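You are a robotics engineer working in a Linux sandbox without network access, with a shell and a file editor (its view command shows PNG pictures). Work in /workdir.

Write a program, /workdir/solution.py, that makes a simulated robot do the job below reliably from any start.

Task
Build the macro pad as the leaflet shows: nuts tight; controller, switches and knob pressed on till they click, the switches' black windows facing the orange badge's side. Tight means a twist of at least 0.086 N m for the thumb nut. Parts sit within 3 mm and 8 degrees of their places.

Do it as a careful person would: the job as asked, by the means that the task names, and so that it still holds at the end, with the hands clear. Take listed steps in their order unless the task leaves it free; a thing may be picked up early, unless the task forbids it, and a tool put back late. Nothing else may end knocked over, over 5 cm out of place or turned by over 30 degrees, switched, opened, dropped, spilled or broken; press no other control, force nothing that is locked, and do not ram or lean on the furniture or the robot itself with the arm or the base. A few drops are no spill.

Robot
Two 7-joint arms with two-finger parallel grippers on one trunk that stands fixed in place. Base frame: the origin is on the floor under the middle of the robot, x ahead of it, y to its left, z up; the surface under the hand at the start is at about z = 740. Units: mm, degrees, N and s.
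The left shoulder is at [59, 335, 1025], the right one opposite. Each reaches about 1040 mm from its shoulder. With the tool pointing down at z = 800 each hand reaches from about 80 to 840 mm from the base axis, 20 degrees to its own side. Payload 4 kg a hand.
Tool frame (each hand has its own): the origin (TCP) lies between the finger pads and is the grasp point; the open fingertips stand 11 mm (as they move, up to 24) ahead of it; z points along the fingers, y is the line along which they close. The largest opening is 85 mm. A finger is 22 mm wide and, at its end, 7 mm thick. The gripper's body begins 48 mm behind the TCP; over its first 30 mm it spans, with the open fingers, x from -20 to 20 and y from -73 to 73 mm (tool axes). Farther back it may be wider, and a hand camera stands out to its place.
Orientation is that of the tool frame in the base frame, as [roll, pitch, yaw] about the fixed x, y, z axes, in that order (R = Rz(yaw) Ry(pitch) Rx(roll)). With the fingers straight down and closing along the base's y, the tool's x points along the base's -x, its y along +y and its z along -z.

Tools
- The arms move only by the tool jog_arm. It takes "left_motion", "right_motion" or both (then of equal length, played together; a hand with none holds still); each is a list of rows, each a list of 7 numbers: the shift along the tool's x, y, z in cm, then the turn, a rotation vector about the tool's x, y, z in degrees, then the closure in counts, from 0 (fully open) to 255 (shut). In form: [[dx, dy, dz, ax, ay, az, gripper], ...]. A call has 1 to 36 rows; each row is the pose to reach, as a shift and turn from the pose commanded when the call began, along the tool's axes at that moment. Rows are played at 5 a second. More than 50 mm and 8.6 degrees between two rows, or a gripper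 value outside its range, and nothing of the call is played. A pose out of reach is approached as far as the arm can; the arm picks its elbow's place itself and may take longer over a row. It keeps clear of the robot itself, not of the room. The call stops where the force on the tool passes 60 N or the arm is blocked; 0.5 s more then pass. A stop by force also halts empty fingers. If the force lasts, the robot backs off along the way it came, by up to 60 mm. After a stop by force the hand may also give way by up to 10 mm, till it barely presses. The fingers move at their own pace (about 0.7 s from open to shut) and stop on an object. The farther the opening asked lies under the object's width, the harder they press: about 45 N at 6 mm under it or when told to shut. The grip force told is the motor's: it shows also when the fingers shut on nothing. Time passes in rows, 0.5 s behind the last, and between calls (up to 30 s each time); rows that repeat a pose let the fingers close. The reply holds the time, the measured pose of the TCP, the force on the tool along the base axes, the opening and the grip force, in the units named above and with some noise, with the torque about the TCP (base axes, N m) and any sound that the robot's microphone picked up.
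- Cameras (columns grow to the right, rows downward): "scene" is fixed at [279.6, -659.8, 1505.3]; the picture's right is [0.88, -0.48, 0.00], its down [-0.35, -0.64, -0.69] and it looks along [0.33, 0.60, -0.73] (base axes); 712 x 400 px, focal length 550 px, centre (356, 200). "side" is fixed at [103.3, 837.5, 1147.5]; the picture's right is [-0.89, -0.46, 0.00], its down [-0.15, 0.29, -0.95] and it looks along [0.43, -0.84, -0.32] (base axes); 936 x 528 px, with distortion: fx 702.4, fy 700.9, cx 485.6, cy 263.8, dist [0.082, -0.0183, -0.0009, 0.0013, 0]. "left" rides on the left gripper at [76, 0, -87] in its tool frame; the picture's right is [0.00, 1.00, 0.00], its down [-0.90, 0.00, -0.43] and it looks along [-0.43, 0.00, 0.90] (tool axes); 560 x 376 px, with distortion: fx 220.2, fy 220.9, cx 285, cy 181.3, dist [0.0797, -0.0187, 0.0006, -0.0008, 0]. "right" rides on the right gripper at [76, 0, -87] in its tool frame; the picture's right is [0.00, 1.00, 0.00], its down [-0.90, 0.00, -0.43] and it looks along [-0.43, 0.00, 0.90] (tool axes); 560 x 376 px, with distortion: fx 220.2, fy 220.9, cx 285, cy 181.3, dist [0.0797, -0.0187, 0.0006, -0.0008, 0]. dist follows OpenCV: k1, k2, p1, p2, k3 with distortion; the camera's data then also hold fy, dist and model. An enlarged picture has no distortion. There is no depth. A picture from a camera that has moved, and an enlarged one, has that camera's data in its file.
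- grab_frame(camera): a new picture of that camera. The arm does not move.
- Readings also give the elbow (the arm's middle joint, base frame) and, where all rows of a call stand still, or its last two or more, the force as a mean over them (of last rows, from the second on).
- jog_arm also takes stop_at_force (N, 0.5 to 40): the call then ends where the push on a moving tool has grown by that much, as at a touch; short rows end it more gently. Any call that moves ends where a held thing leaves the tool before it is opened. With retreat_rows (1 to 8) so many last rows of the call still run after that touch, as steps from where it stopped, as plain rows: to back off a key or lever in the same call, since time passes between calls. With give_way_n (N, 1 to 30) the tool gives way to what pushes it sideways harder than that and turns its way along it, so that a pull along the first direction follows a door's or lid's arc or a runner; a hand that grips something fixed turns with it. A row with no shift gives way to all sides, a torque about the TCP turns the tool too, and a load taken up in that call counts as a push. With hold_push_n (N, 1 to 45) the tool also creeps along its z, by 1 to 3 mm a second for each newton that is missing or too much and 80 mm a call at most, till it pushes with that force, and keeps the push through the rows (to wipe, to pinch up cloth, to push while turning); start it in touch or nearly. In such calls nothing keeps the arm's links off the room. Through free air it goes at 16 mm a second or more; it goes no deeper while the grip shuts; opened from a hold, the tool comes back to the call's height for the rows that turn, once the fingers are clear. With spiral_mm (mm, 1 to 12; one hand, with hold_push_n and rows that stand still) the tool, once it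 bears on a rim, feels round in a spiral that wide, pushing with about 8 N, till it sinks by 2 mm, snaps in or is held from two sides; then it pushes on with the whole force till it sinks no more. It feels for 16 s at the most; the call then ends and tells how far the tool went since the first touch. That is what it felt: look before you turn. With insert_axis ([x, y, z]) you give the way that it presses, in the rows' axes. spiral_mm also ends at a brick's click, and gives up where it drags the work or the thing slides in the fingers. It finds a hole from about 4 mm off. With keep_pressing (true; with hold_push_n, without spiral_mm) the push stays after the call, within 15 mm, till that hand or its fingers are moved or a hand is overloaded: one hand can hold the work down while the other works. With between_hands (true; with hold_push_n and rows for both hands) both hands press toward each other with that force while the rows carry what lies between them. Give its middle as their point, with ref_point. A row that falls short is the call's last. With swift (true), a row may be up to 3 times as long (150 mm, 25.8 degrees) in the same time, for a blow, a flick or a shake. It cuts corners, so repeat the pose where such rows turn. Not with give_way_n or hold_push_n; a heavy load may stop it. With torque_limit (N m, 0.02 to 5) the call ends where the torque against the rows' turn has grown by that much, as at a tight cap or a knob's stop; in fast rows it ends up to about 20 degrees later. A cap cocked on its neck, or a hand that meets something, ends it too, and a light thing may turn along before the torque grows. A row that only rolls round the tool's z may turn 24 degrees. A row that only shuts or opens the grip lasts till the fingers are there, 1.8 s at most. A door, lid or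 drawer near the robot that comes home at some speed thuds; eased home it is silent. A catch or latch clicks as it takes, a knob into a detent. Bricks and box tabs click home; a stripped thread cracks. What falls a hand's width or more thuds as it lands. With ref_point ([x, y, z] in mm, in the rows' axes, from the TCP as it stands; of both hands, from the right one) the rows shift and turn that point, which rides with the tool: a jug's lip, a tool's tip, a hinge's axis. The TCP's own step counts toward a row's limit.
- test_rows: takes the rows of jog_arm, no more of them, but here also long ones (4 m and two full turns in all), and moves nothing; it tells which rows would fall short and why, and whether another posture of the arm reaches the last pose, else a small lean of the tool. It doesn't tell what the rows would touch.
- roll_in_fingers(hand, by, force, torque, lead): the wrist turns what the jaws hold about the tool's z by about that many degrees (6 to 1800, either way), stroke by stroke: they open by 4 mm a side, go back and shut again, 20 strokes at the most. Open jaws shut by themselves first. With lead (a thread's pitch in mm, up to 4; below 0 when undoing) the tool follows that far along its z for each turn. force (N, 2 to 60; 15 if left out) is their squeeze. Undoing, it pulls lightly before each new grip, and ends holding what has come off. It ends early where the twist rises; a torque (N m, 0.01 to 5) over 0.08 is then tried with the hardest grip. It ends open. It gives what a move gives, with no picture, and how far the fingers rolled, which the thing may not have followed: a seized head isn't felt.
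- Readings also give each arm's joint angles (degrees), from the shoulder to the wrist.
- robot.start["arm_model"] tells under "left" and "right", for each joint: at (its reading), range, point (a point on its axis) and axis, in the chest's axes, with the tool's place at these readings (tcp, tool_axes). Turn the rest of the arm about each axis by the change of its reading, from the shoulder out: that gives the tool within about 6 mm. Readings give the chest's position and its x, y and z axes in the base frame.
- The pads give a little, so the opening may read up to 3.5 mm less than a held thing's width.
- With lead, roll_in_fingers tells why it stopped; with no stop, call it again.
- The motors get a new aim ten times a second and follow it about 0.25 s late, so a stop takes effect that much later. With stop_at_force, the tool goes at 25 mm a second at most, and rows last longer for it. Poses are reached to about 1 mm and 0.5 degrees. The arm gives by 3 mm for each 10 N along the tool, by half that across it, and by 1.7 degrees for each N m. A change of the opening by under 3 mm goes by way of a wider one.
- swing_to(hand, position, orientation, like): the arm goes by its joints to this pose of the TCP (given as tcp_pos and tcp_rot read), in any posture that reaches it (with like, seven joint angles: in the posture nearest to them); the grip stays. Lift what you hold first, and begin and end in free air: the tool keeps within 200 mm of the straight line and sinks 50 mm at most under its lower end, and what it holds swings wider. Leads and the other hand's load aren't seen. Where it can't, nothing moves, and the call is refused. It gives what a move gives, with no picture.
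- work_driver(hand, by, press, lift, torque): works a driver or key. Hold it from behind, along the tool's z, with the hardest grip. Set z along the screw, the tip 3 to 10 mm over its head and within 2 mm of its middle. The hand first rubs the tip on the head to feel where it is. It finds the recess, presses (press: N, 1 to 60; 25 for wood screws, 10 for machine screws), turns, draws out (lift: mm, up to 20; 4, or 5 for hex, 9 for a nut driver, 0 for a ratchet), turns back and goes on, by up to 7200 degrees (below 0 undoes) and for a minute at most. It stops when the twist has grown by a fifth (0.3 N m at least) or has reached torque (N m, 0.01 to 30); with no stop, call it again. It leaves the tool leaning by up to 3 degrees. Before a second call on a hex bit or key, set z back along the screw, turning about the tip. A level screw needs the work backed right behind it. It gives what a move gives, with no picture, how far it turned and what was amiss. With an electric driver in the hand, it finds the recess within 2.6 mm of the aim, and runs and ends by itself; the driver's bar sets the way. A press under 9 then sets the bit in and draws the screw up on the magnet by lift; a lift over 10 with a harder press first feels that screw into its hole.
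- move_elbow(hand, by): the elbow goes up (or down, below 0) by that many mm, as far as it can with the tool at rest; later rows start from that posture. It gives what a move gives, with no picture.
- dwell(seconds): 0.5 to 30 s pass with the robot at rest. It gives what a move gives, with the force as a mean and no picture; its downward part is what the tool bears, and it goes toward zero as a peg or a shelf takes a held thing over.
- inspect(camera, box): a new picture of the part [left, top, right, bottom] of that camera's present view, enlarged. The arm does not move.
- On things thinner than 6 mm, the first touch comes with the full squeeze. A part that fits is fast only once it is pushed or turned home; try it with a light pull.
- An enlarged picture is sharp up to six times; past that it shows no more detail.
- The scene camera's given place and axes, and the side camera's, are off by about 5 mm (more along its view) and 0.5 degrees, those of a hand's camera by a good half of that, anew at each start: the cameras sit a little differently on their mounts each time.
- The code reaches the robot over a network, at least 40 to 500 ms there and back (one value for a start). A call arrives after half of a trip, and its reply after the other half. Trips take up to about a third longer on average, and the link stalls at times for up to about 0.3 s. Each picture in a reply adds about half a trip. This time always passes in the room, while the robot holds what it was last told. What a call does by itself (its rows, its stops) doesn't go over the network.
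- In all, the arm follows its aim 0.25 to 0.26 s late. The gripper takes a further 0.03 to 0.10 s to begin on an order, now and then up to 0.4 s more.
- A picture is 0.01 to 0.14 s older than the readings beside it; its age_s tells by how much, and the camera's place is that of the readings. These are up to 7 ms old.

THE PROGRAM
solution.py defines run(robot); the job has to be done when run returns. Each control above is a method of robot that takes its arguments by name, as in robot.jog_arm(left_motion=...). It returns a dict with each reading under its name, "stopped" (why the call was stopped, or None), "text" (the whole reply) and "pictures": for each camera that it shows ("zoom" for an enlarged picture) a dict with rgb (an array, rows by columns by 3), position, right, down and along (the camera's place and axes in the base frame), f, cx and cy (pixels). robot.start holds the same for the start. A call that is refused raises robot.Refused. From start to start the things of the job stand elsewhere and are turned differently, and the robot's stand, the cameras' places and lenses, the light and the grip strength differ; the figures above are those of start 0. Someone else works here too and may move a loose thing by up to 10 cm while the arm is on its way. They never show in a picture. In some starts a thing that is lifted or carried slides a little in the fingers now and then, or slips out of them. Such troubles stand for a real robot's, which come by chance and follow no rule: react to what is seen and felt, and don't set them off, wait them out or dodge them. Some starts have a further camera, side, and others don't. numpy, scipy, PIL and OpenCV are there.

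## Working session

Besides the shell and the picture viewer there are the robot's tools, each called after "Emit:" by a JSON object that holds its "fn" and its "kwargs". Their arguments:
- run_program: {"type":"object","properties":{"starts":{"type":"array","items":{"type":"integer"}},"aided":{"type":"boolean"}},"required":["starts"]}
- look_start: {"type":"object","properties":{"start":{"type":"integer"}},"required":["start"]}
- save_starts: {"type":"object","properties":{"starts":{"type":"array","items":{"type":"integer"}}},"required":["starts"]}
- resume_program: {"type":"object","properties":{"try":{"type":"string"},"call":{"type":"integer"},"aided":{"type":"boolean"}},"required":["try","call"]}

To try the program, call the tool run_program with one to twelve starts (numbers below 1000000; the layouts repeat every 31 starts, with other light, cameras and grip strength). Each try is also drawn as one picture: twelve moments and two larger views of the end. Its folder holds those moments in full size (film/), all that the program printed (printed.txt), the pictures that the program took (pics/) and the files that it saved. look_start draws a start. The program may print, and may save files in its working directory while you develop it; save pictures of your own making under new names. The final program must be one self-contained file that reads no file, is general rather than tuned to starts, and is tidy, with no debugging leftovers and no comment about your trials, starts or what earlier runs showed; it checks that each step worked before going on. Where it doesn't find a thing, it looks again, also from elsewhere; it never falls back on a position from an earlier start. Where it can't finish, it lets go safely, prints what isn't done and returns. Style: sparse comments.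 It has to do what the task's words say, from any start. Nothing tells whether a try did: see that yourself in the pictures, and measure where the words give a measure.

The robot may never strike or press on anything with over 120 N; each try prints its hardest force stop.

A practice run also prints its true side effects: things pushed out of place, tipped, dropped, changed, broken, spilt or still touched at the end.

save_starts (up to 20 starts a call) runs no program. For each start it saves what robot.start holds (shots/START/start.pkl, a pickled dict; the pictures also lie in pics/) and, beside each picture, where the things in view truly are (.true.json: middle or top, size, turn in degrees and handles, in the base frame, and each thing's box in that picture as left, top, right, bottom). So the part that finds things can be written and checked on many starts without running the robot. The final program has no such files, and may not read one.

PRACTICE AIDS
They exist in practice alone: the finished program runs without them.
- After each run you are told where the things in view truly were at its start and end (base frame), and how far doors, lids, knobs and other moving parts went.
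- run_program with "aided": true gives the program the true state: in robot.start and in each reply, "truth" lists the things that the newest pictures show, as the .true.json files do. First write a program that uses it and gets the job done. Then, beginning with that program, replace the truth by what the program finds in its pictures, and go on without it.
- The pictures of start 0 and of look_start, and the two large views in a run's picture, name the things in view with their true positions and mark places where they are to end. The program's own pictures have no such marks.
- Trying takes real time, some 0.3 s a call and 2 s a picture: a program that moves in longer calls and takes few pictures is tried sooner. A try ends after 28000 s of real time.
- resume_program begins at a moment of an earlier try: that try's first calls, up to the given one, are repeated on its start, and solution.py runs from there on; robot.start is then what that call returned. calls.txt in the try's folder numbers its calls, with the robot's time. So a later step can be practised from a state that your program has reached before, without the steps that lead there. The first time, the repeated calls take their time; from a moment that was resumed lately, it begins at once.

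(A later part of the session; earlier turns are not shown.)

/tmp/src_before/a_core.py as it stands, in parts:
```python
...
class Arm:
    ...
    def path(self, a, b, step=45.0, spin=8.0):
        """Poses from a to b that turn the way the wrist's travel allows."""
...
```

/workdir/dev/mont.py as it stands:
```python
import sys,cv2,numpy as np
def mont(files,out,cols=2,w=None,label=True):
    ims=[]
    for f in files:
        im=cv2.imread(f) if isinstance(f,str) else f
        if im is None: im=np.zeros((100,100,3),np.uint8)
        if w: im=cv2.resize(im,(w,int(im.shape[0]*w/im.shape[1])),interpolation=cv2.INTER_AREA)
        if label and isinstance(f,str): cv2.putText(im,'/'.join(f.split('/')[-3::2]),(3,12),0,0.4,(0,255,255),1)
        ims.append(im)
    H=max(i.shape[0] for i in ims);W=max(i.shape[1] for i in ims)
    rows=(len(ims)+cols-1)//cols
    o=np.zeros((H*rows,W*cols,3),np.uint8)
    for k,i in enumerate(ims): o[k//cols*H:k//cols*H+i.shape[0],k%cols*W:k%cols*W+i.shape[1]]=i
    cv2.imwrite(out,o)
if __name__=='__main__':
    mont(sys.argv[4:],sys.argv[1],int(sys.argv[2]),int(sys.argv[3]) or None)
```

View /workdir/runs/042_start19/film.png

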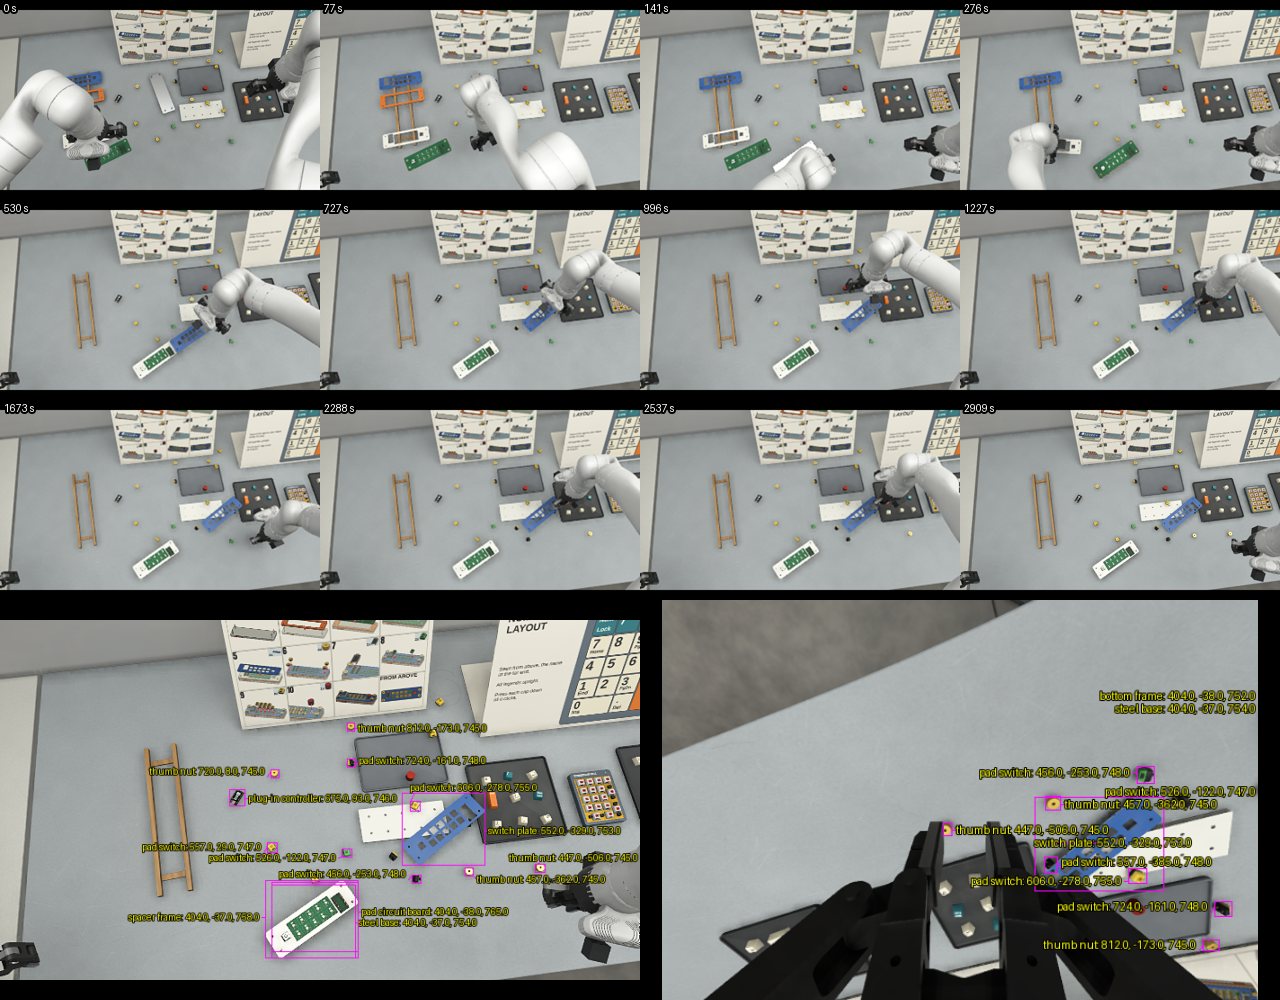

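```bash
cd /workdir && ls runs/042_start19 && ls runs/042_start19/pics | wc -l && ls runs/042_start19/pics | head -20 && head -c 1500 runs/042_start19/calls.txt
```

```text
calls.txt
film
film.png
pics
printed.txt
solution.py
1438
000_left.json
000_left.png
000_right.json
000_right.png
000_scene.json
000_scene.png
000_side.json
000_side.png
008_zoom.json
008_zoom.png
009_zoom.json
009_zoom.png
012_zoom.json
012_zoom.png
013_zoom.json
013_zoom.png
015_zoom.json
015_zoom.png
016_zoom.json
016_zoom.png
1 2.6 s jog_arm
2 7.2 s jog_arm
3 11.9 s jog_arm
4 13.4 s jog_arm
5 16.1 s jog_arm
6 16.2 s inspect
7 16.4 s inspect
8 18.6 s jog_arm
9 18.7 s inspect
10 19.0 s inspect
11 20.7 s jog_arm
12 20.9 s inspect
13 21.1 s inspect
14 23.4 s jog_arm
15 23.5 s inspect
16 23.8 s inspect
17 25.5 s jog_arm
18 25.7 s inspect
19 25.9 s inspect
20 28.0 s jog_arm
21 28.2 s inspect
22 28.4 s inspect
23 33.0 s jog_arm
24 34.7 s jog_arm
25 37.2 s jog_arm
26 38.2 s jog_arm
27 39.5 s jog_arm
28 39.7 s inspect
29 41.4 s jog_arm
30 41.5 s inspect
31 45.1 s jog_arm
32 45.2 s inspect
33 49.0 s jog_arm
34 49.1 s inspect
35 50.9 s jog_arm
36 51.0 s inspect
37 52.7 s jog_arm
38 52.9 s inspect
39 59.1 s jog_arm
40 62.4 s jog_arm
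41 64.8 s jog_arm
42 66.6 s jog_arm
43 67.9 s jog_arm
44 68.0 s inspect
45 69.7 s jog_arm
46 69.9 s inspect
47 73.4 s jog_arm
48 73.6 s inspect
49 77.3 s jog_arm
50 77.5 s inspect
51 79.2 s jog_arm
52 79.4 s inspect
53 81.1 s jog_arm
54 81.2 s inspect
55 87.6 s jog_arm
56 87.7 s inspect
57 89.5 s jog_arm
58 89.7 s inspect
59 91.5 s jog_arm
60 93.4 s jog_arm
61 94.5 s jog_arm
62 95.5 s jog_arm
63 97.0 s jog_arm
64 98.0 s jog_arm
65 101.5 s jog_arm
66 104.7 s jog_arm
67 105.9 s jog_arm
68 107.0 s jog_arm
69 108.7 s jog_arm
70 108.8 s inspect
71 110.6 s jog_arm
72 110.8 s inspect
73 115.6 s jog_arm
74 118.0 s jog_arm
75 121.2 s jog_arm
76 121.4 s inspect
77 123.2 s jog_arm
78 123.3 s inspect
79 128.8 s jog_arm
80 131.6 s jog_arm
81 133.5 s jog_arm
82 135.1 s jog_arm
83 136.2 s jog_ar
```

```bash
cd /workdir && cat dev/env.py | head -70; cat runs/042_start19/pics/016_zoom.json; ls runs/042_start19/pics | grep png | sed -n 1,400p | tr '\n' ' ' | sed 's/_zoom.png//g' | cut -c1-1500
```

```text
import glob,sys
sys.path.insert(0,'/workdir/dev')
from mont import mont
for _f in sorted(glob.glob('/workdir/src/*.py'))+['/workdir/dev/dbg.py']: exec(compile(open(_f).read(),_f,'exec'))
def V(run,tag=None):
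    vs=load_views(sorted(glob.glob(f'/workdir/runs/{run}*/views.pkl'),key=len)[0]); return [v for v in vs if tag is None or v.tag in (tag if isinstance(tag,tuple) else (tag,))]
def out(ims,name='m1',cols=3,w=None): mont([np.ascontiguousarray(i[...,::-1]) for i in ims],f'/workdir/dev/{name}.png',cols,w)
def overlay(v,shape,pose,half=None,k=2,reach=.5):
    im=cv2.resize(v.rgb,None,fx=k,fy=k,interpolation=cv2.INTER_CUBIC)
    im=(255*(im/255.)**.7).astype(np.uint8)
    at,ac,gap,cl=edge_gaps(shape,pose,v,reach)
    for p,c,g in zip((v.project(at)+.5)*k-.5,cl,gap): cv2.circle(im,tuple(np.round(p).astype(int).tolist()),1,(255,0,255) if c>.5 and abs(g)<.25 else (0,255,255),-1)
    if half:
        c=((v.project(pose(shape.middle)))*k).astype(int); h=half*k
        im=cv2.copyMakeBorder(im,h,h,h,h,0); c=np.clip(c,0,np.array(im.shape[1::-1])-2*h); im=im[c[1]:c[1]+2*h,c[0]:c[0]+2*h]
    return im
def fit_dims(make,x0,sets,iters=4,**kw):
    x=dict(x0); keys=list(x)
    for it in range(iters):
        sh=make(**x)
        for s in sets: s[0]=refine(sh,s[0],s[1],reaches=(1,.6,.4),prior=s[2] if len(s)>2 else None)[0]
        def cost(sh):
            c=0;n=0
            for s in sets:
                p=refine(sh,s[0],s[1],reaches=(.5,),prior=s[2] if len(s)>2 else None)[0]
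                for v in s[1]:
                    _,_,g,cl=edge_gaps(sh,p,v,.6); c+=(cl*np.exp(-.5*(g/.2)**2)-.5).sum()
            return -c
        for k in keys:
            d=[-.4,-.2,-.1,0,.1,.2,.4]; cs=[cost(make(**{**x,k:x[k]+e})) for e in d]; x[k]=round(x[k]+d[int(np.argmin(cs))],2)
        print(x,min(cs))
    return x
def old_views(s,tag):
    out=[]
    for d in pickle.load(open(f'/workdir/runs/007_start{s}/shots.pkl','rb')):
        if d['tag']==tag:
            v=View(d); v.tool=Pose(d['tcp'],d['R']); v.opening=d['opening']; v.hand=d['hand']; v.truth=d.get('truth'); out.append(v)
    return out
def mosaic(vs,z=740,step=1.0):
    g=level_grid((620,0),z,step,int(760/step),int(1200/step))
    best=np.full(g.shape[:2],-1e9); im=np.zeros((*g.shape[:2],3),np.uint8)
    for v in vs:
        c,m=v.sample(g)
        d=g-v.pos; sc=-np.linalg.norm(d[...,:2],axis=-1)/np.abs(d[...,2])+np.minimum(m,30)/100
        sc[(m<1)|(d@v.axes[2]<0)]=-1e9
        k=sc>best; im[k]=c[k]; best[k]=sc[k]
    return im[::-1,::-1].copy()
def surveys(keys=None):
    sets={}
    for s in keys or (32,34,38,43,4,5,8,9,13):
        vs=V(f'019_start{s}','survey') if s>31 else old_views(s,'survey')
        for h in ('left','right'):
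            g=white_gains([v for v in vs if v.hand==h])
            for v in vs:
                if v.hand==h: v.balance(g)
        sets[s]=vs
    return sets
def draw_chart(ch,poses=()):
    im=mosaic(ch.views,748)
    px=lambda p:(int(600-p[1]),int(380-(p[0]-620)))
    g=level_grid((620,0),0,1,760,1200)[::-1,::-1]
    im[(ch.room[ch.cell(g)]<=0)&(grow(ch.room[ch.cell(g)]>0,1))]=(0,255,255)
    c=ch.card_height(g)>0; im[c]=im[c]*vec(1,.6,.6)
    for s in ch.sightings:
        sh,o=max(s.odds.items(),key=lambda x:x[1],default=(NUT,0))
        cv2.circle(im,px(s.point),14,(255,0,255),1); cv2.putText(im,f"{sh.name[0].upper()}{o*100:.0f}",np.add(px(s.point),(14,5)).tolist(),0,.55,(255,0,0),2)
    for p in poses:
        if p is None: continue
        cv2.polylines(im,[np.array([px(q) for q in p([(92,28,0),(-92,28,0),(-92,-28,0),(92,-28,0)])])],True,(255,0,255),1); cv2.circle(im,px(p((82,0,0))),5,(255,0,255),-1)
    return im
{"position": [616.2, -111.3, 1007.0], "right": [0.0037, 1.0, -0.0013], "down": [0.7266, -0.0019, 0.6871], "along": [0.687, -0.0035, -0.7266], "f": 404.0, "cx": 279.5, "cy": 318.9, "age_s": 0.085}000_left.png 000_right.png 000_scene.png 000_side.png 008 009 012 013 015 016 018 019 022 023 025 026 034 036 039 041 044 046 054 056 059 062 064 066 069 071 086 088 093 096 1010 1011 1024 1025 1048 1049 1051 1052 1054 1055 1057 1058 105 1060 1061 1063 1064 1068 1070 1072 1074 1076 1078 1080 1082 1084 1086 1089 1091 1093 1095 1097 1099 1101 1103 1105 1107 1110 1113 1115 1117 1119 1121 1123 1125 1128 1130 1132 1134 1136 1138 1145 1146 1160 1161 1181 1182 118 1200 1201 1203 1204 1206 1207 1209 1210 1212 1213 1215 1216 1219 121 1221 1223 1225 1228 1230 1232 1234 1237 1239 123 1241 1243 1245 1247 1249 1251 1254 1256 1258 125 1260 1262 1264 1266 1268 1270 1272 1276 1278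 1280 1282 1284 1286 1288 1290 1297 1298 1309 1310 1323 1324 1347 1348 1350 1351 1353 1354 1356 1357 1359 1360 1362 1363 1366 1368 1370 1372 1374 1376 1378 137 1380 1383 1385 1387 1389 1391 1393 1395 1397 139 1400 1402 1405 1407 1409 1411 1413 1415 1418 1420 1422 1424 1426 1428 1430 1432 1434 1436 1445 1446 1458 1459 146 1479 1480 1504 1505 1507 1508 1510 1511 1513 1514 1516 1517 1519 1520 1523 1525 1527 1529 1531 1533 1535 1537 1540 1542 1544 1546 1549 154 1551 1553 1555 1558 1560 1562 1564 1566 1568 156 1570 1572 1575 1577 1579 1581 1583 1585 1587 1589 1591 1593 159 1603 1605 1613 1614 161 1630 1631 1650 1656 1658 1665 1666 1677 1678 1690 1691 1712 1713 1715 1716 1718 1719 1721 1722 1724 1725 1727 1728 1731 1733 1735 1737 1739 173 1741 1743 1745 1748 174 1750 1752 1754 1760 1761 176 1772 1773 177 1788 1789 179 180
```

```bash
cd /workdir && awk '$2>230 && $2<620 {printf "%s:%d%s ", $1,$2,substr($4,1,1)}' runs/042_start19/calls.txt
```

```text
142:230j 143:233j 144:233i 145:233i 146:235j 147:235i 148:236i 149:237j 150:237i 151:238i 152:240j 153:240i 154:240i 155:242j 156:242i 157:242i 158:245j 159:245i 160:245i 161:251j 162:253j 163:253i 164:255j 165:255i 166:256j 167:257i 168:261j 169:264j 170:264i 171:266j 172:266i 173:272j 174:275j 175:278j 176:279j 177:280j 178:285j 179:286i 180:287j 181:288j 182:289j 183:290j 184:291j 185:292j 186:293j 187:295j 188:296j 189:297j 190:299j 191:299i 192:301j 193:301i 194:304j 195:305i 196:306j 197:307i 198:309j 199:311j 200:312j 201:313j 202:314j 203:317j 204:320j 205:322j 206:323j 207:325j 208:325i 209:326j 210:327i 211:332j 212:333j 213:335j 214:336j 215:338j 216:339j 217:345j 218:345i 219:347j 220:350j 221:352j 222:354j 223:355i 224:355i 225:357j 226:357i 227:357i 228:359j 229:359i 230:360i 231:362j 232:362i 233:362i 234:364j 235:364i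 236:364i 237:367j 238:367i 239:367i 240:373j 241:375j 242:375i 243:377j 244:377i 245:379j 246:379i 247:381j 248:381i 249:383j 250:383i 251:384j 252:384i 253:386j 254:386i 255:389j 256:391j 257:393j 258:394j 259:396j 260:396i 261:397j 262:398j 263:400j 264:401j 265:402j 266:403j 267:404j 268:405j 269:406j 270:408j 271:409j 272:409i 273:411j 274:411i 275:413j 276:413i 277:414j 278:414i 279:416j 280:416i 281:418j 282:420j 283:421j 284:423j 285:424j 286:426j 287:428j 288:429j 289:431j 290:432j 291:433j 292:435j 293:435j 294:438j 295:439j 296:440j 297:441j 298:442i 299:443j 300:443i 301:445j 302:445i 303:447j 304:448i 305:449j 306:449i 307:453j 308:454j 309:456j 310:457i 311:457i 312:460j 313:460i 314:460i 315:462j 316:462i 317:462i 318:464j 319:465i 320:465i 321:467j 322:467i 323:467i 324:469j 325:469i 326:469i 327:475j 328:477j 329:477i 330:479j 331:479i 332:481j 333:481i 334:484j 335:484i 336:486j 337:486i 338:487j 339:487i 340:489j 341:489i 342:491j 343:491i 344:492j 345:492i 346:494j 347:494i 348:496j 349:496i 350:498j 351:498i 352:500j 353:500i 354:501j 355:502i 356:503j 357:503i 358:505j 359:505i 360:508j 361:510j 362:511j 363:512j 364:514j 365:516j 366:517j 367:518j 368:520j 369:522j 370:524j 371:525j 372:526j 373:528j 374:528i 375:530j 376:530i 377:531j 378:531i 379:533j 380:533i 381:535j 382:535i 383:537j 384:537i 385:539j 386:539i 387:541j 388:541i 389:542j 390:545j 391:546j 392:547j 393:549j 394:551j 395:552j 396:553j 397:555j 398:557j 399:558j 400:560j 401:561j 402:563j 403:565j 404:567j 405:568j 406:570j 407:570i 408:571j 409:572i 410:573j 411:573i 412:575j 413:575i 414:577j 415:577i 416:580j 417:581j 418:583j 419:584i 420:584i 421:586j 422:586i 423:586i 424:588j 425:588i 426:589i 427:590j 428:591i 429:591i 430:593j 431:593i 432:593i 433:595j 434:595i 435:596i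 436:600j 437:603j 438:603i 439:604j 440:604i 441:606j 442:606i 443:609j 444:609i 445:611j 446:611i 447:612j 448:613i 449:614j 450:614i 451:616j 452:616i 453:617j 454:618i 455:619j 456:619i 
```

```bash
cd /workdir && cat > dev/fin.py <<'E'
"""pictures of a final-style run: P(run) -> list of (call,time,file)"""
import glob,json,sys,cv2,numpy as np
sys.path.insert(0,'/workdir/dev')
from mont import mont
def P(run):
    fs=sorted(glob.glob(f'/workdir/runs/{run}/pics/*_zoom.png'),key=lambda f:int(f.split('/')[-1].split('_')[0]))
    cs=[l.split() for l in open(f'/workdir/runs/{run}/calls.txt') if 'inspect' in l]
    return [(int(c[0]),float(c[1]),f) for c,f in zip(cs,fs)]
def show(run,sel,cols=5,w=None,name='m1'):
    ims=[]
    for c,t,f in P(run):
        if sel(c,t):
            im=cv2.imread(f); cv2.putText(im,f'{c} {t:.0f}s',(5,30),0,1,(0,0,255),2); ims.append(im)
    mont(ims,f'/workdir/dev/{name}.png',cols,w); print(len(ims))
if __name__=='__main__':
    rs=[tuple(map(int,a.split('-'))) for a in sys.argv[2:]]
    show(sys.argv[1],lambda c,t:any(r[0]<=c<=r[-1] for r in rs),w=330)
E
cat dev/mont.py; python3 dev/fin.py 042_start19 208-218 242-306
```

```text
import sys,cv2,numpy as np
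def mont(files,out,cols=2,w=None,label=True):
    ims=[]
    for f in files:
        im=cv2.imread(f) if isinstance(f,str) else f
        if im is None: im=np.zeros((100,100,3),np.uint8)
        if w: im=cv2.resize(im,(w,int(im.shape[0]*w/im.shape[1])),interpolation=cv2.INTER_AREA)
        if label and isinstance(f,str): cv2.putText(im,'/'.join(f.split('/')[-3::2]),(3,12),0,0.4,(0,255,255),1)
        ims.append(im)
    H=max(i.shape[0] for i in ims);W=max(i.shape[1] for i in ims)
    rows=(len(ims)+cols-1)//cols
    o=np.zeros((H*rows,W*cols,3),np.uint8)
    for k,i in enumerate(ims): o[k//cols*H:k//cols*H+i.shape[0],k%cols*W:k%cols*W+i.shape[1]]=i
    cv2.imwrite(out,o)
if __name__=='__main__':
    mont(sys.argv[4:],sys.argv[1],int(sys.argv[2]),int(sys.argv[3]) or None)
21
```

View /workdir/dev/m1.png

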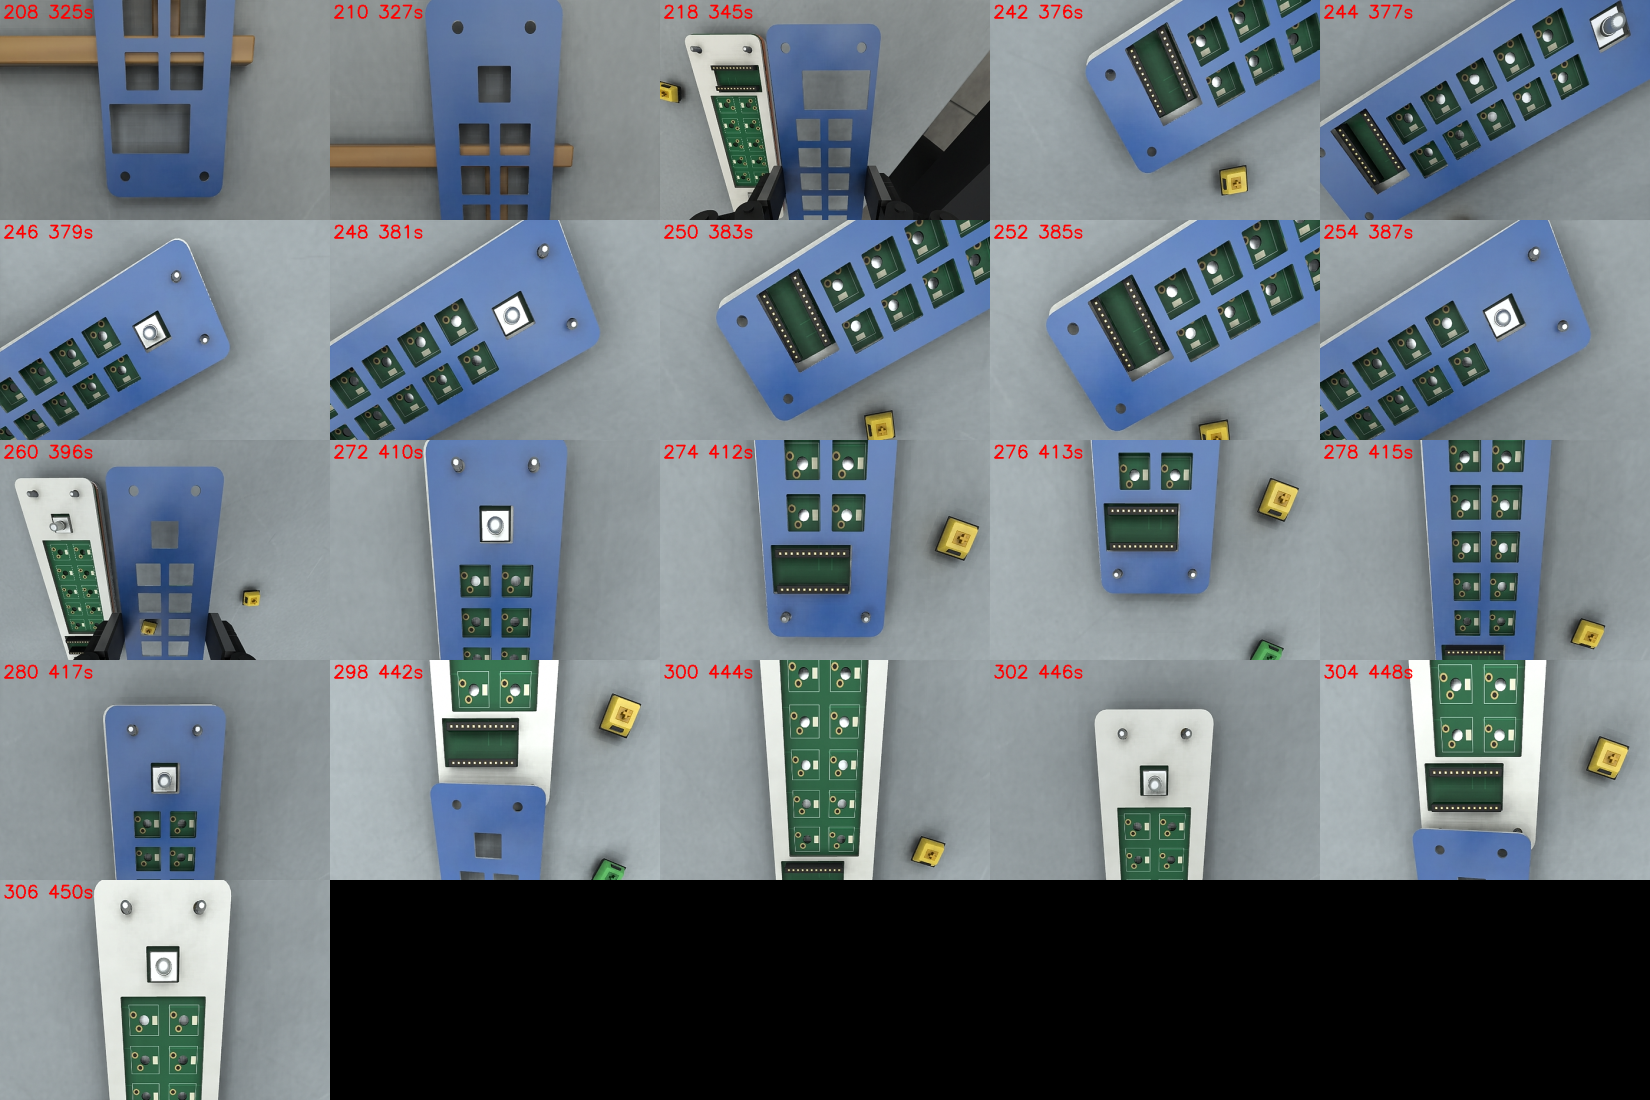

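```bash
cd /workdir && cat > dev/fends.py <<'E'
import sys; sys.path.insert(0,'/workdir/dev')
from fin import *
ims=[]
for run in sys.argv[1:]:
    for c,t,f in P(run)[-3:]:
        im=cv2.imread(f); cv2.putText(im,f'{run} {c}',(5,25),0,.8,(0,0,255),2); ims.append(im)
mont(ims,'/workdir/dev/m1.png',3,440)
E
python3 dev/fends.py 042_start16 042_start17 042_start18; sed -n '/^class Arm/,$p' src/a_core.py
```

```text
class Arm:
    def __init__(self, link, name):
        self.link, self.name = link, name
        self.side = 1 if name == "left" else -1
        start = link.robot.start
        self.shoulder = vec(*start["chest position"]) + vec(59, 335 * self.side, 0)
        self.lens = start["pictures"][name]
        self.mount, self.white = np.zeros(6), np.ones(3)
        self.grip = self.opening
        self.aim, self.doubt = self.pose, 0.1
        self.load = self.held = None

    def read(self, what):
        return self.link.last[f"{self.name}_{what}"]

    @property
    def pose(self):
        return Pose(self.read("tcp_pos"), Rotation.from_euler("xyz", self.read("tcp_rot"), degrees=True).as_matrix())

    @property
    def opening(self):
        return float(self.read("opening"))

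    @property
    def force(self):
        return vec(*self.link.last.get(f"{self.name}_mean force", self.read("ft_force")))

    def limbs(self, pose):
        """The directions of the upper arm and of the forearm in the tool's axes, with the elbow up."""
        to_wrist = pose.p - pose.R[:, 2] * WRIST - self.shoulder
        d = norm(to_wrist)
        along = to_wrist / d
        near = (UPPER_ARM ** 2 - FOREARM ** 2 + d * d) / (2 * d)
        elbow = along * near + unit(EZ - along * along[2]) * math.sqrt(max(UPPER_ARM ** 2 - near ** 2, 0))
        return unit([elbow, to_wrist - elbow]) @ pose.R

    def twist(self, pose):
        """How far the wrist is wound at this pose."""
        middle = 175 - self.read("joint angles")[6] if pose is self.aim else 158
        return middle + wrap(self.side * bearing(-self.limbs(pose)[1]) - middle)

    def reaches(self, pose, spare=0.0):
        wrist = pose.p - pose.R[:, 2] * WRIST
        if not 260 < norm(wrist - self.shoulder) < REACH - spare or wrist[0] < 215 or self.side * wrist[1] < -285:
            return False
        slack, (upper, fore) = 0.4 * lean_of(pose), self.limbs(pose)
        bent_inward = unit(fore * (upper @ fore) - upper)[2] > (0.2 if lean_of(pose) < 60 else -0.35)
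        return slack - 3 <= self.twist(pose) <= 315 - slack and 20 < angle(fore, EZ) < 110 and bent_inward

    def path(self, a, b, step=45.0, spin=8.0):
        """Poses from a to b that turn the way the wrist's travel allows."""
        (yaw_a, lean_a), (yaw_b, lean_b) = split_tool(a.R), split_tool(b.R)

        def between(by, n):
            return [Pose(a.p + (b.p - a.p) * t, turn(lean_a + (lean_b - lean_a) * t) @ rz(yaw_a + by * t) @ TOOL_DOWN)
                    for t in np.arange(1, n + 1) / n]

        by, leaning = wrap(yaw_b - yaw_a), norm(lean_b - lean_a)
        if abs(by) > 20 or norm(b.p - a.p) > 80:
            twists = [self.twist(q) for q in [a] + between(by, 8)]
            by += self.side * 360 * round((twists[-1] - twists[0] - wrap(np.diff(twists)).sum()) / 360)
        turning = math.hypot(abs(by) + leaning / 2, leaning)
        return between(by, max(1, math.ceil(norm(b.p - a.p) / step), math.ceil(turning / spin)))

    def rows(self, poses, grips):
        back = self.aim.inv()
        return [[*map(float, (back @ q).p / 10), *map(float, rotvec((back @ q).R)), float(np.clip(255 - 3 * g, 0, 255))]
                for q, g in zip(poses, grips)]

    def play(self, poses, grip=None, **options):
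        """Plays poses in as many calls as needed and returns the last reply."""
        grips = list(np.broadcast_to(self.grip if grip is None else grip, len(poses)))
        while True:
            n = 1
            while n < min(36, len(poses)) and norm(rotvec(self.aim.R.T @ poses[n].R)) < 165:
                n += 1
            reply = self.link.do("jog_arm", **{f"{self.name}_motion": self.rows(poses[:n], grips[:n])}, **options)
            self.grip = float(grips[n - 1])
            reply["short"] = "short by" in reply["text"] or "out of reach" in reply["text"]
            reply["twisted"] = "the torque grew" in reply["text"]
            if reply["stopped"] or reply["short"]:
                self.resync(poses[:n] if "on the row's line" in reply["text"] else None)
                if self.load and "left the tool" in reply["text"]:
                    raise Setback(f"the {self.load.name} slipped out of the fingers")
                return reply
            self.aim = poses[n - 1]
            poses, grips = poses[n:], grips[n:]
            if not poses:
                return reply

    def resync(self, line=None):
        now = self.pose
        if line is not None and norm(line[-1].p - self.aim.p) > 0.1 and norm(rotvec(line[-1].R.T @ self.aim.R)) < 0.5:
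            along = unit(line[-1].p - self.aim.p)
            self.aim = self.aim.moved(along * np.dot(now.p - self.aim.p, along))
            self.doubt += 0.05
        else:
            self.aim, self.doubt = now, 0.5

    def learn(self, distance):
        """In free air the tool scatters round its aim, the more after a long move; this shows where the aim is."""
        now = self.pose
        self.doubt += 0.004 + (distance / 1200) ** 2
        gain = self.doubt / (self.doubt + 0.45 + min(distance / 40, 3))
        self.doubt *= 1 - gain
        spin = turn(max(gain, 0.06) * rotvec(now.R @ self.aim.R.T))
        self.aim = Pose(self.aim.p + gain * (now.p - self.aim.p), spin @ self.aim.R)

    def move(self, *goals, grip=None, rest=0, step=45.0):
        poses, begin = [], self.aim.p
        for goal in goals:
            poses += self.path(poses[-1] if poses else self.aim, goal, step)
        reply = self.play(poses + poses[-1:] * rest, grip)
        if reply["stopped"] or (reply["short"] and norm(self.pose.p - goals[-1].p) > 6):
            raise Setback(f"the {self.name} hand did not get there: {reply['stopped'] or 'out of reach'}")
        self.learn(norm(self.aim.p - begin))

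    def settle(self, goal, within=0.4, tries=4, free=EZ):
        """Nudges the tool until it stands close to the goal, except along the free direction."""
        for _ in range(tries):
            off = goal.p - self.pose.p
            off -= free * (off @ free)
            if norm(off) <= within:
                return
            self.play([Pose(self.aim.p + 0.7 * off, goal.R)] * 2)

    def feel(self, goal, force, step=3.0):
        """Moves straight toward the goal and tells whether it met something on the way."""
        return bool(self.play(self.path(self.aim, goal, step), stop_at_force=force)["stopped"])

    def set_grip(self, opening, rows=2):
        self.play([self.aim] * rows, opening)

    def holds(self):
        return self.opening > max(self.grip + 0.4, 2.5) and self.read("grip_force") > 2

    def tangled(self):
        joints = self.read("joint angles")
        return min(joints[1], joints[5]) < -5 or max(abs(joints[0]), abs(joints[2]), abs(joints[4])) > 120

    def swing_to(self, pose):
        """Goes there by the joints, ending in their usual posture."""
        turned = Rotation.from_matrix(pose.R).as_euler("xyz", degrees=True)
        self.link.do("swing_to", hand=self.name, position=pose.p.tolist(), orientation=turned.tolist(), like=EASY_POSTURE)
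        self.resync()

    def look(self, point=None, zoom=1.0):
        if zoom <= 1:
            return View(self.link.do("grab_frame", camera=self.name)["pictures"][self.name], self)
        whole = View(self.lens, self)
        half = whole.size / 2 / zoom
        uv = np.clip(whole.c * vec(1, 0) if point is None else whole.project(point), half, whole.size - half)
        box = [int(round(x)) for x in (*(uv - half), *(uv + half))]
        return View(self.link.do("inspect", camera=self.name, box=box)["pictures"]["zoom"], self)


# ---------------------------------------------------------------- calibration on the table's grain

def grain(view, grid):
    grey, inside = view.sample(grid, view.rgb.astype(np.float32).mean(2))
    fine = blur(grey, 1.3) / (blur(grey, 7) + 1) - 1
    fine -= blur(fine, 7)
    busy = grow((np.abs(fine) > 0.035) | (inside < 3), 6)
    return np.where(busy, 0, fine).astype(np.float32), busy


def grain_matches(a, b, grid, reach, half=22):
    """Pixel pairs that show the same spots of the table in two pictures."""
    (fine_a, busy_a), (fine_b, busy_b) = a[1], b[1]
    pairs, pad, step = [], half + reach, grid[1, 0, 0] - grid[0, 0, 0]
    for i in range(pad, grid.shape[0] - pad, 2 * half):
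        for j in range(pad, grid.shape[1] - pad, 2 * half):
            patch = np.s_[i - half:i + half + 1, j - half:j + half + 1]
            if busy_a[patch].mean() > 0.1 or busy_b[patch].mean() > 0.1:
                continue
            score = cv2.matchTemplate(fine_b[i - pad:i + pad + 1, j - pad:j + pad + 1], fine_a[patch], cv2.TM_CCOEFF_NORMED)
            r, c = np.unravel_index(score.argmax(), score.shape)
            if score[r, c] < 0.55 or not (0 < r < 2 * reach and 0 < c < 2 * reach):
                continue
            dr, dc = (0.5 * (s[0] - s[2]) / (s[0] - 2 * s[1] + s[2]) for s in (score[r - 1:r + 2, c], score[r, c - 1:c + 2]))
            shift = vec(r + dr - reach, c + dc - reach, 0) * step
            pairs.append([a[0].project(grid[i, j]), b[0].project(grid[i, j] + shift)])
    return np.array(pairs).reshape(-1, 2, 2)


def solve_mount(views, spot, table):
    """The hand camera's error of place and direction, or None where the pictures don't tell it."""
    grid = level_grid(spot, table, 0.4, 480)
    x = np.zeros(6 + 6 * len(views))
    spread = np.r_[[3.0] * 3, [0.4] * 3, np.tile([0.13] * 3 + [0.04] * 3, len(views))]

    def place(x):
        for k, view in enumerate(views):
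            view.mount(x[:6], x[6 + 6 * k:12 + 6 * k])

    for reach in (34, 6):
        place(x)
        flat = [(view, grain(view, grid)) for view in views]
        links = [(a, b, grain_matches(flat[a], flat[b], grid, reach))
                 for a in range(len(views)) for b in range(a + 1, min(a + 4, len(views)))]
        links = [link for link in links if len(link[2]) >= 4]
        if len({k for link in links for k in link[:2]}) < len(views) - 1:
            return None

        def gaps(x):
            place(x)
            return np.concatenate([(views[a].on_level(uv[:, 0], table) - views[b].on_level(uv[:, 1], table))[:, :2].ravel()
                                   for a, b, uv in links])

        for scale in (1.5, 0.15) if reach > 10 else (0.12,):
            x = least_squares(lambda x: np.r_[np.arcsinh(gaps(x) / scale) * scale / 0.12, x / spread],
                              x, x_scale=spread, max_nfev=15).x
    good = np.median(np.abs(gaps(x))) < 0.15
    return x[:6] if good else None
```

View /workdir/dev/m1.png

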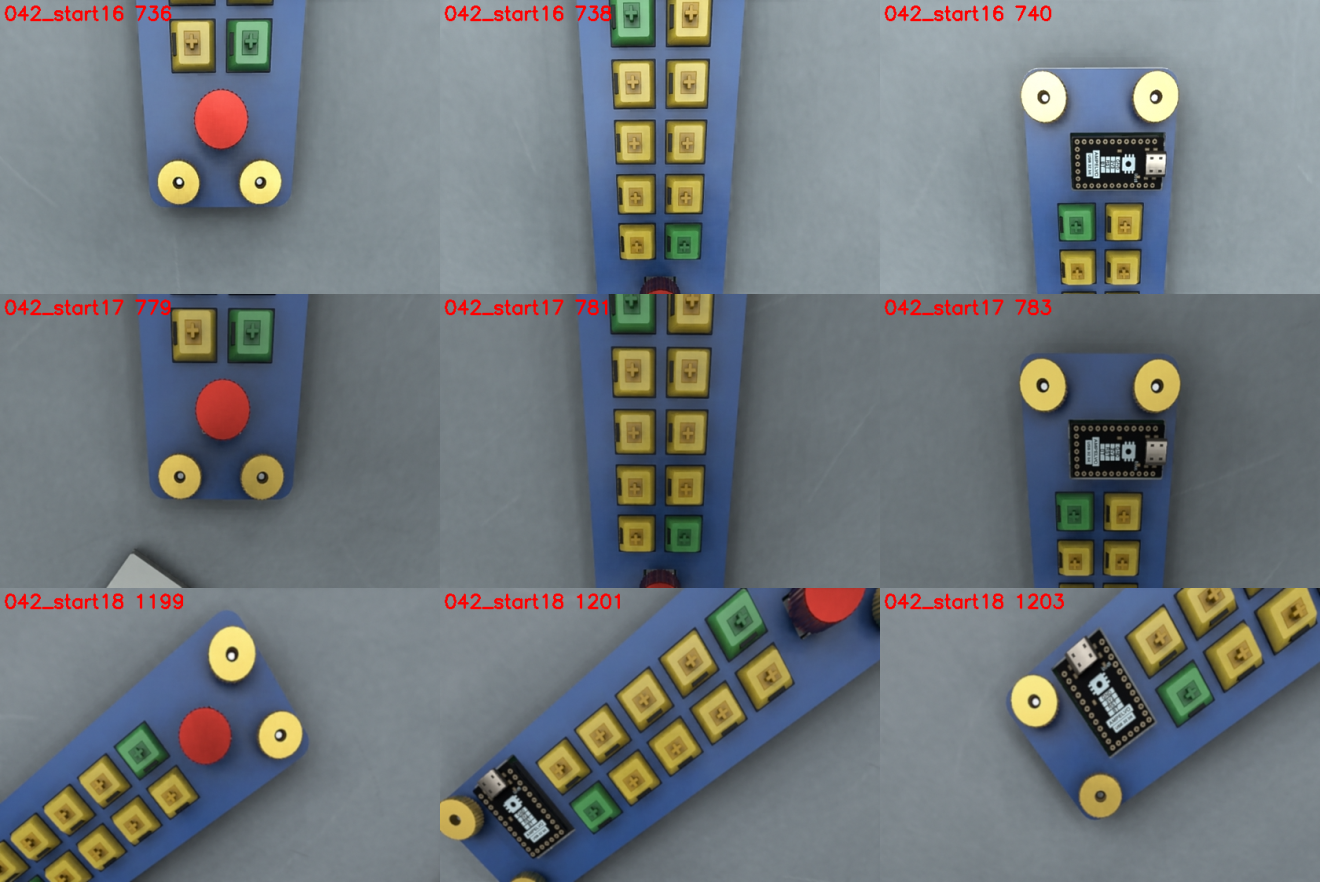

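```bash
cd /workdir && python3 dev/fin.py 042_start19 328-388; sed -n '/^class Chart/,/^class Clutter/p' src/d_chart.py
```

```text
24
class Chart:
    """The table from above, pieced together from the hand cameras' pictures."""
    STEP = 2.0
    LAYERS = ("edge", "paper", "orange", "board", "blue")

    def __init__(self, table, views):
        self.table = table
        self.grid = level_grid((600, 0), table + 8, self.STEP, 401, 621)
        self.quality = np.full(self.grid.shape[:2], -np.inf)
        self.layer = {name: np.zeros(self.grid.shape[:2], np.float32) for name in self.LAYERS}
        self.views, self.sightings = list(views), []
        for view in views:
            self.paste(view)
        self.cards = self.find_cards()
        self.find_bare()
        for seen in sorted((s for view in views for s in spot_things(view, table)), key=lambda s: -s.quality):
            self.enter(seen)

    def enter(self, seen):
        """Adds a sighting; beside a better one, only as a second guess at what lies there."""
        twins = [s for s in self.sightings if norm(seen.point - s.point) < 15]
        if twins:
            seen.odds = {shape: odds / 3 for shape, odds in seen.odds.items()
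                         if odds > 0.5 and all(s.odds.get(shape, 0) < odds / 4 for s in twins)}
        if seen.odds and self.card_height(seen.point) <= 0:
            self.sightings.append(seen)

    def cell(self, points):
        index = np.round((np.asarray(points)[..., :2] - self.grid[0, 0, :2]) / self.STEP).astype(int)
        return tuple(np.moveaxis(np.clip(index, 0, vec(*self.quality.shape).astype(int) - 1), -1, 0))

    def paste(self, view):
        rgb = np.log(blur(view.rgb.astype(np.float32), 0.8 * pixels_per_mm(view)) + 12)
        warm = rgb[..., 0] - rgb[..., 2] - math.log(TABLE_TINT[0] / TABLE_TINT[2])
        paper = (warm > 0.045) & (rgb.max(2) - rgb.min(2) < 0.2) & (rgb.mean(2) > np.median(rgb) - 0.25)
        maps = [edge_map(view), paper.astype(np.float32)] + [paint_map(view, c) for c in self.LAYERS[2:]]
        away = self.grid - view.pos
        uv = view.project(self.grid)
        inside = view.margin(uv)
        quality = np.minimum(inside, 30) / 100 - np.hypot(away[..., 0], away[..., 1]) / -away[..., 2]
        better = (inside > 4) & (away @ view.axes[2] > 0) & (quality > self.quality)
        better[better] = unblocked(view, self.grid[better])
        self.quality[better] = quality[better]
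        for name, image in zip(self.LAYERS, maps):
            self.layer[name][better] = image[tuple(np.round(uv[better]).astype(int).T[::-1])]

    def find_bare(self):
        label, parts = components((self.layer["edge"] < 0.02) & np.isfinite(self.quality))
        bare = label == max(parts, key=lambda part: part[1][4])[0]
        specks, parts = components(~bare)
        bare |= np.isin(specks, [k for k, stats, _ in parts if stats[4] < 25])
        bare &= self.card_height(self.grid) <= 0
        self.room = cv2.distanceTransform(bare.astype(np.uint8), cv2.DIST_L2, 5) * self.STEP

    def find_cards(self):
        """For each y, the x at which a card that leans away from the robot stands on the table."""
        label, parts = components(shrink(grow(self.layer["paper"] > 0.5, 1), 1))
        front = np.full(label.shape[1], 2000.0)
        for k, (left, top, wide, high, count), _ in parts:
            if self.grid[top + high - 1, 0, 0] > 900 and count > 600:
                edge = self.grid[(label == k).argmax(0)[left:left + wide], 0, 0]
                front[left:left + wide] = np.minimum(front[left:left + wide], np.maximum(edge, np.percentile(edge, 30) - 15) + 2)
        return front

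    def card_height(self, points, margin=0):
        front = cv2.erode(self.cards[None], np.ones((1, 1 + margin), np.uint8))[0]
        return (np.asarray(points)[..., 0] + margin - front[self.cell(points)[1]]) * 1.9

    def forget(self, point, radius=13):
        self.sightings = [s for s in self.sightings if norm((s.point - point)[:2]) > radius]

    def occupy(self, pose):
        self.room = np.minimum(self.room, np.maximum(beyond(pose, self.grid), 0))

    def sheet_guesses(self, sheet, count):
        """Places and turns at which the chart looks most like this plate."""
        if sheet is BASE:
            picture = np.clip(self.layer["edge"] / 0.05, 0, 1)
        else:
            picture = self.layer[sheet.colour or "paper"]
        x, y, _ = np.moveaxis(level_grid((0, 0), 0, self.STEP, 107), -1, 0)
        best, best_yaw = np.full(picture.shape, -1.0, np.float32), np.zeros(picture.shape)
        for yaw in range(0, 180, 4):
            c, s = math.cos(math.radians(yaw)), math.sin(math.radians(yaw))
            u, v = np.abs(c * x + s * y), np.abs(c * y - s * x)
            out = np.maximum(u - HALF_LENGTH, v - HALF_WIDTH)
            if sheet is BASE:
                plus, minus = np.abs(out - 1) < 3, ((out < -6) & (u < 72)) | ((out > 9) & (out < 13))
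            else:
                window = (u < sheet.hollow[0] - 3) & (v < sheet.hollow[1] - 3)
                plus, minus = (out < 0) & ~window, window | ((out > 3) & (out < 9))
            kernel = (plus / plus.sum() - minus / minus.sum()).astype(np.float32)
            fit = cv2.filter2D(picture, -1, kernel, borderType=cv2.BORDER_CONSTANT)
            best_yaw[fit > best] = yaw
            best = np.maximum(best, fit)
        best[self.card_height(self.grid) > 0] = -1
        guesses = []
        while len(guesses) < count and best.max() > 0.15:
            at = np.unravel_index(best.argmax(), best.shape)
            guesses.append((float(best[at]), Pose(self.grid[at], rz(best_yaw[at]))))
            best[np.linalg.norm(self.grid - self.grid[at], axis=2) < 30] = -1
        return guesses

    def find_sheet(self, sheet, besides=()):
        """The plate's pose as far as the chart's pictures tell it, or None."""
        found = []
        for likeness, guess in self.sheet_guesses(sheet, 6 if sheet is BASE else 3):
            if any(norm((guess.p - other.p)[:2]) < 25 for other in besides):
                continue
            views = [view for view in self.views if (view.margin(view.project(guess(box(70, 15, (0,))))) > 0).sum() >= 2]
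            guess = guess.at_height(self.table + (0 if sheet is BASE else 8))
            doubt = (9, 9, 2, 1, 1, 9) if sheet is BASE else (9, 9, 6, 4, 4, 9)
            for start in (guess, flipped(guess)) if views else ():
                pose, score = refine(sheet, start, views, (8, 5, 3, 2, 1.5), (start, doubt))
                found.append((score + likeness, score, pose))
        best = max(found, key=lambda f: f[0], default=None)
        note(sheet.name, "chart", best and (round(best[0] - best[1], 2), round(best[1], 2), best[2]))
        return best[2] if best and best[0] > 0.5 else None


class Clutter:
```

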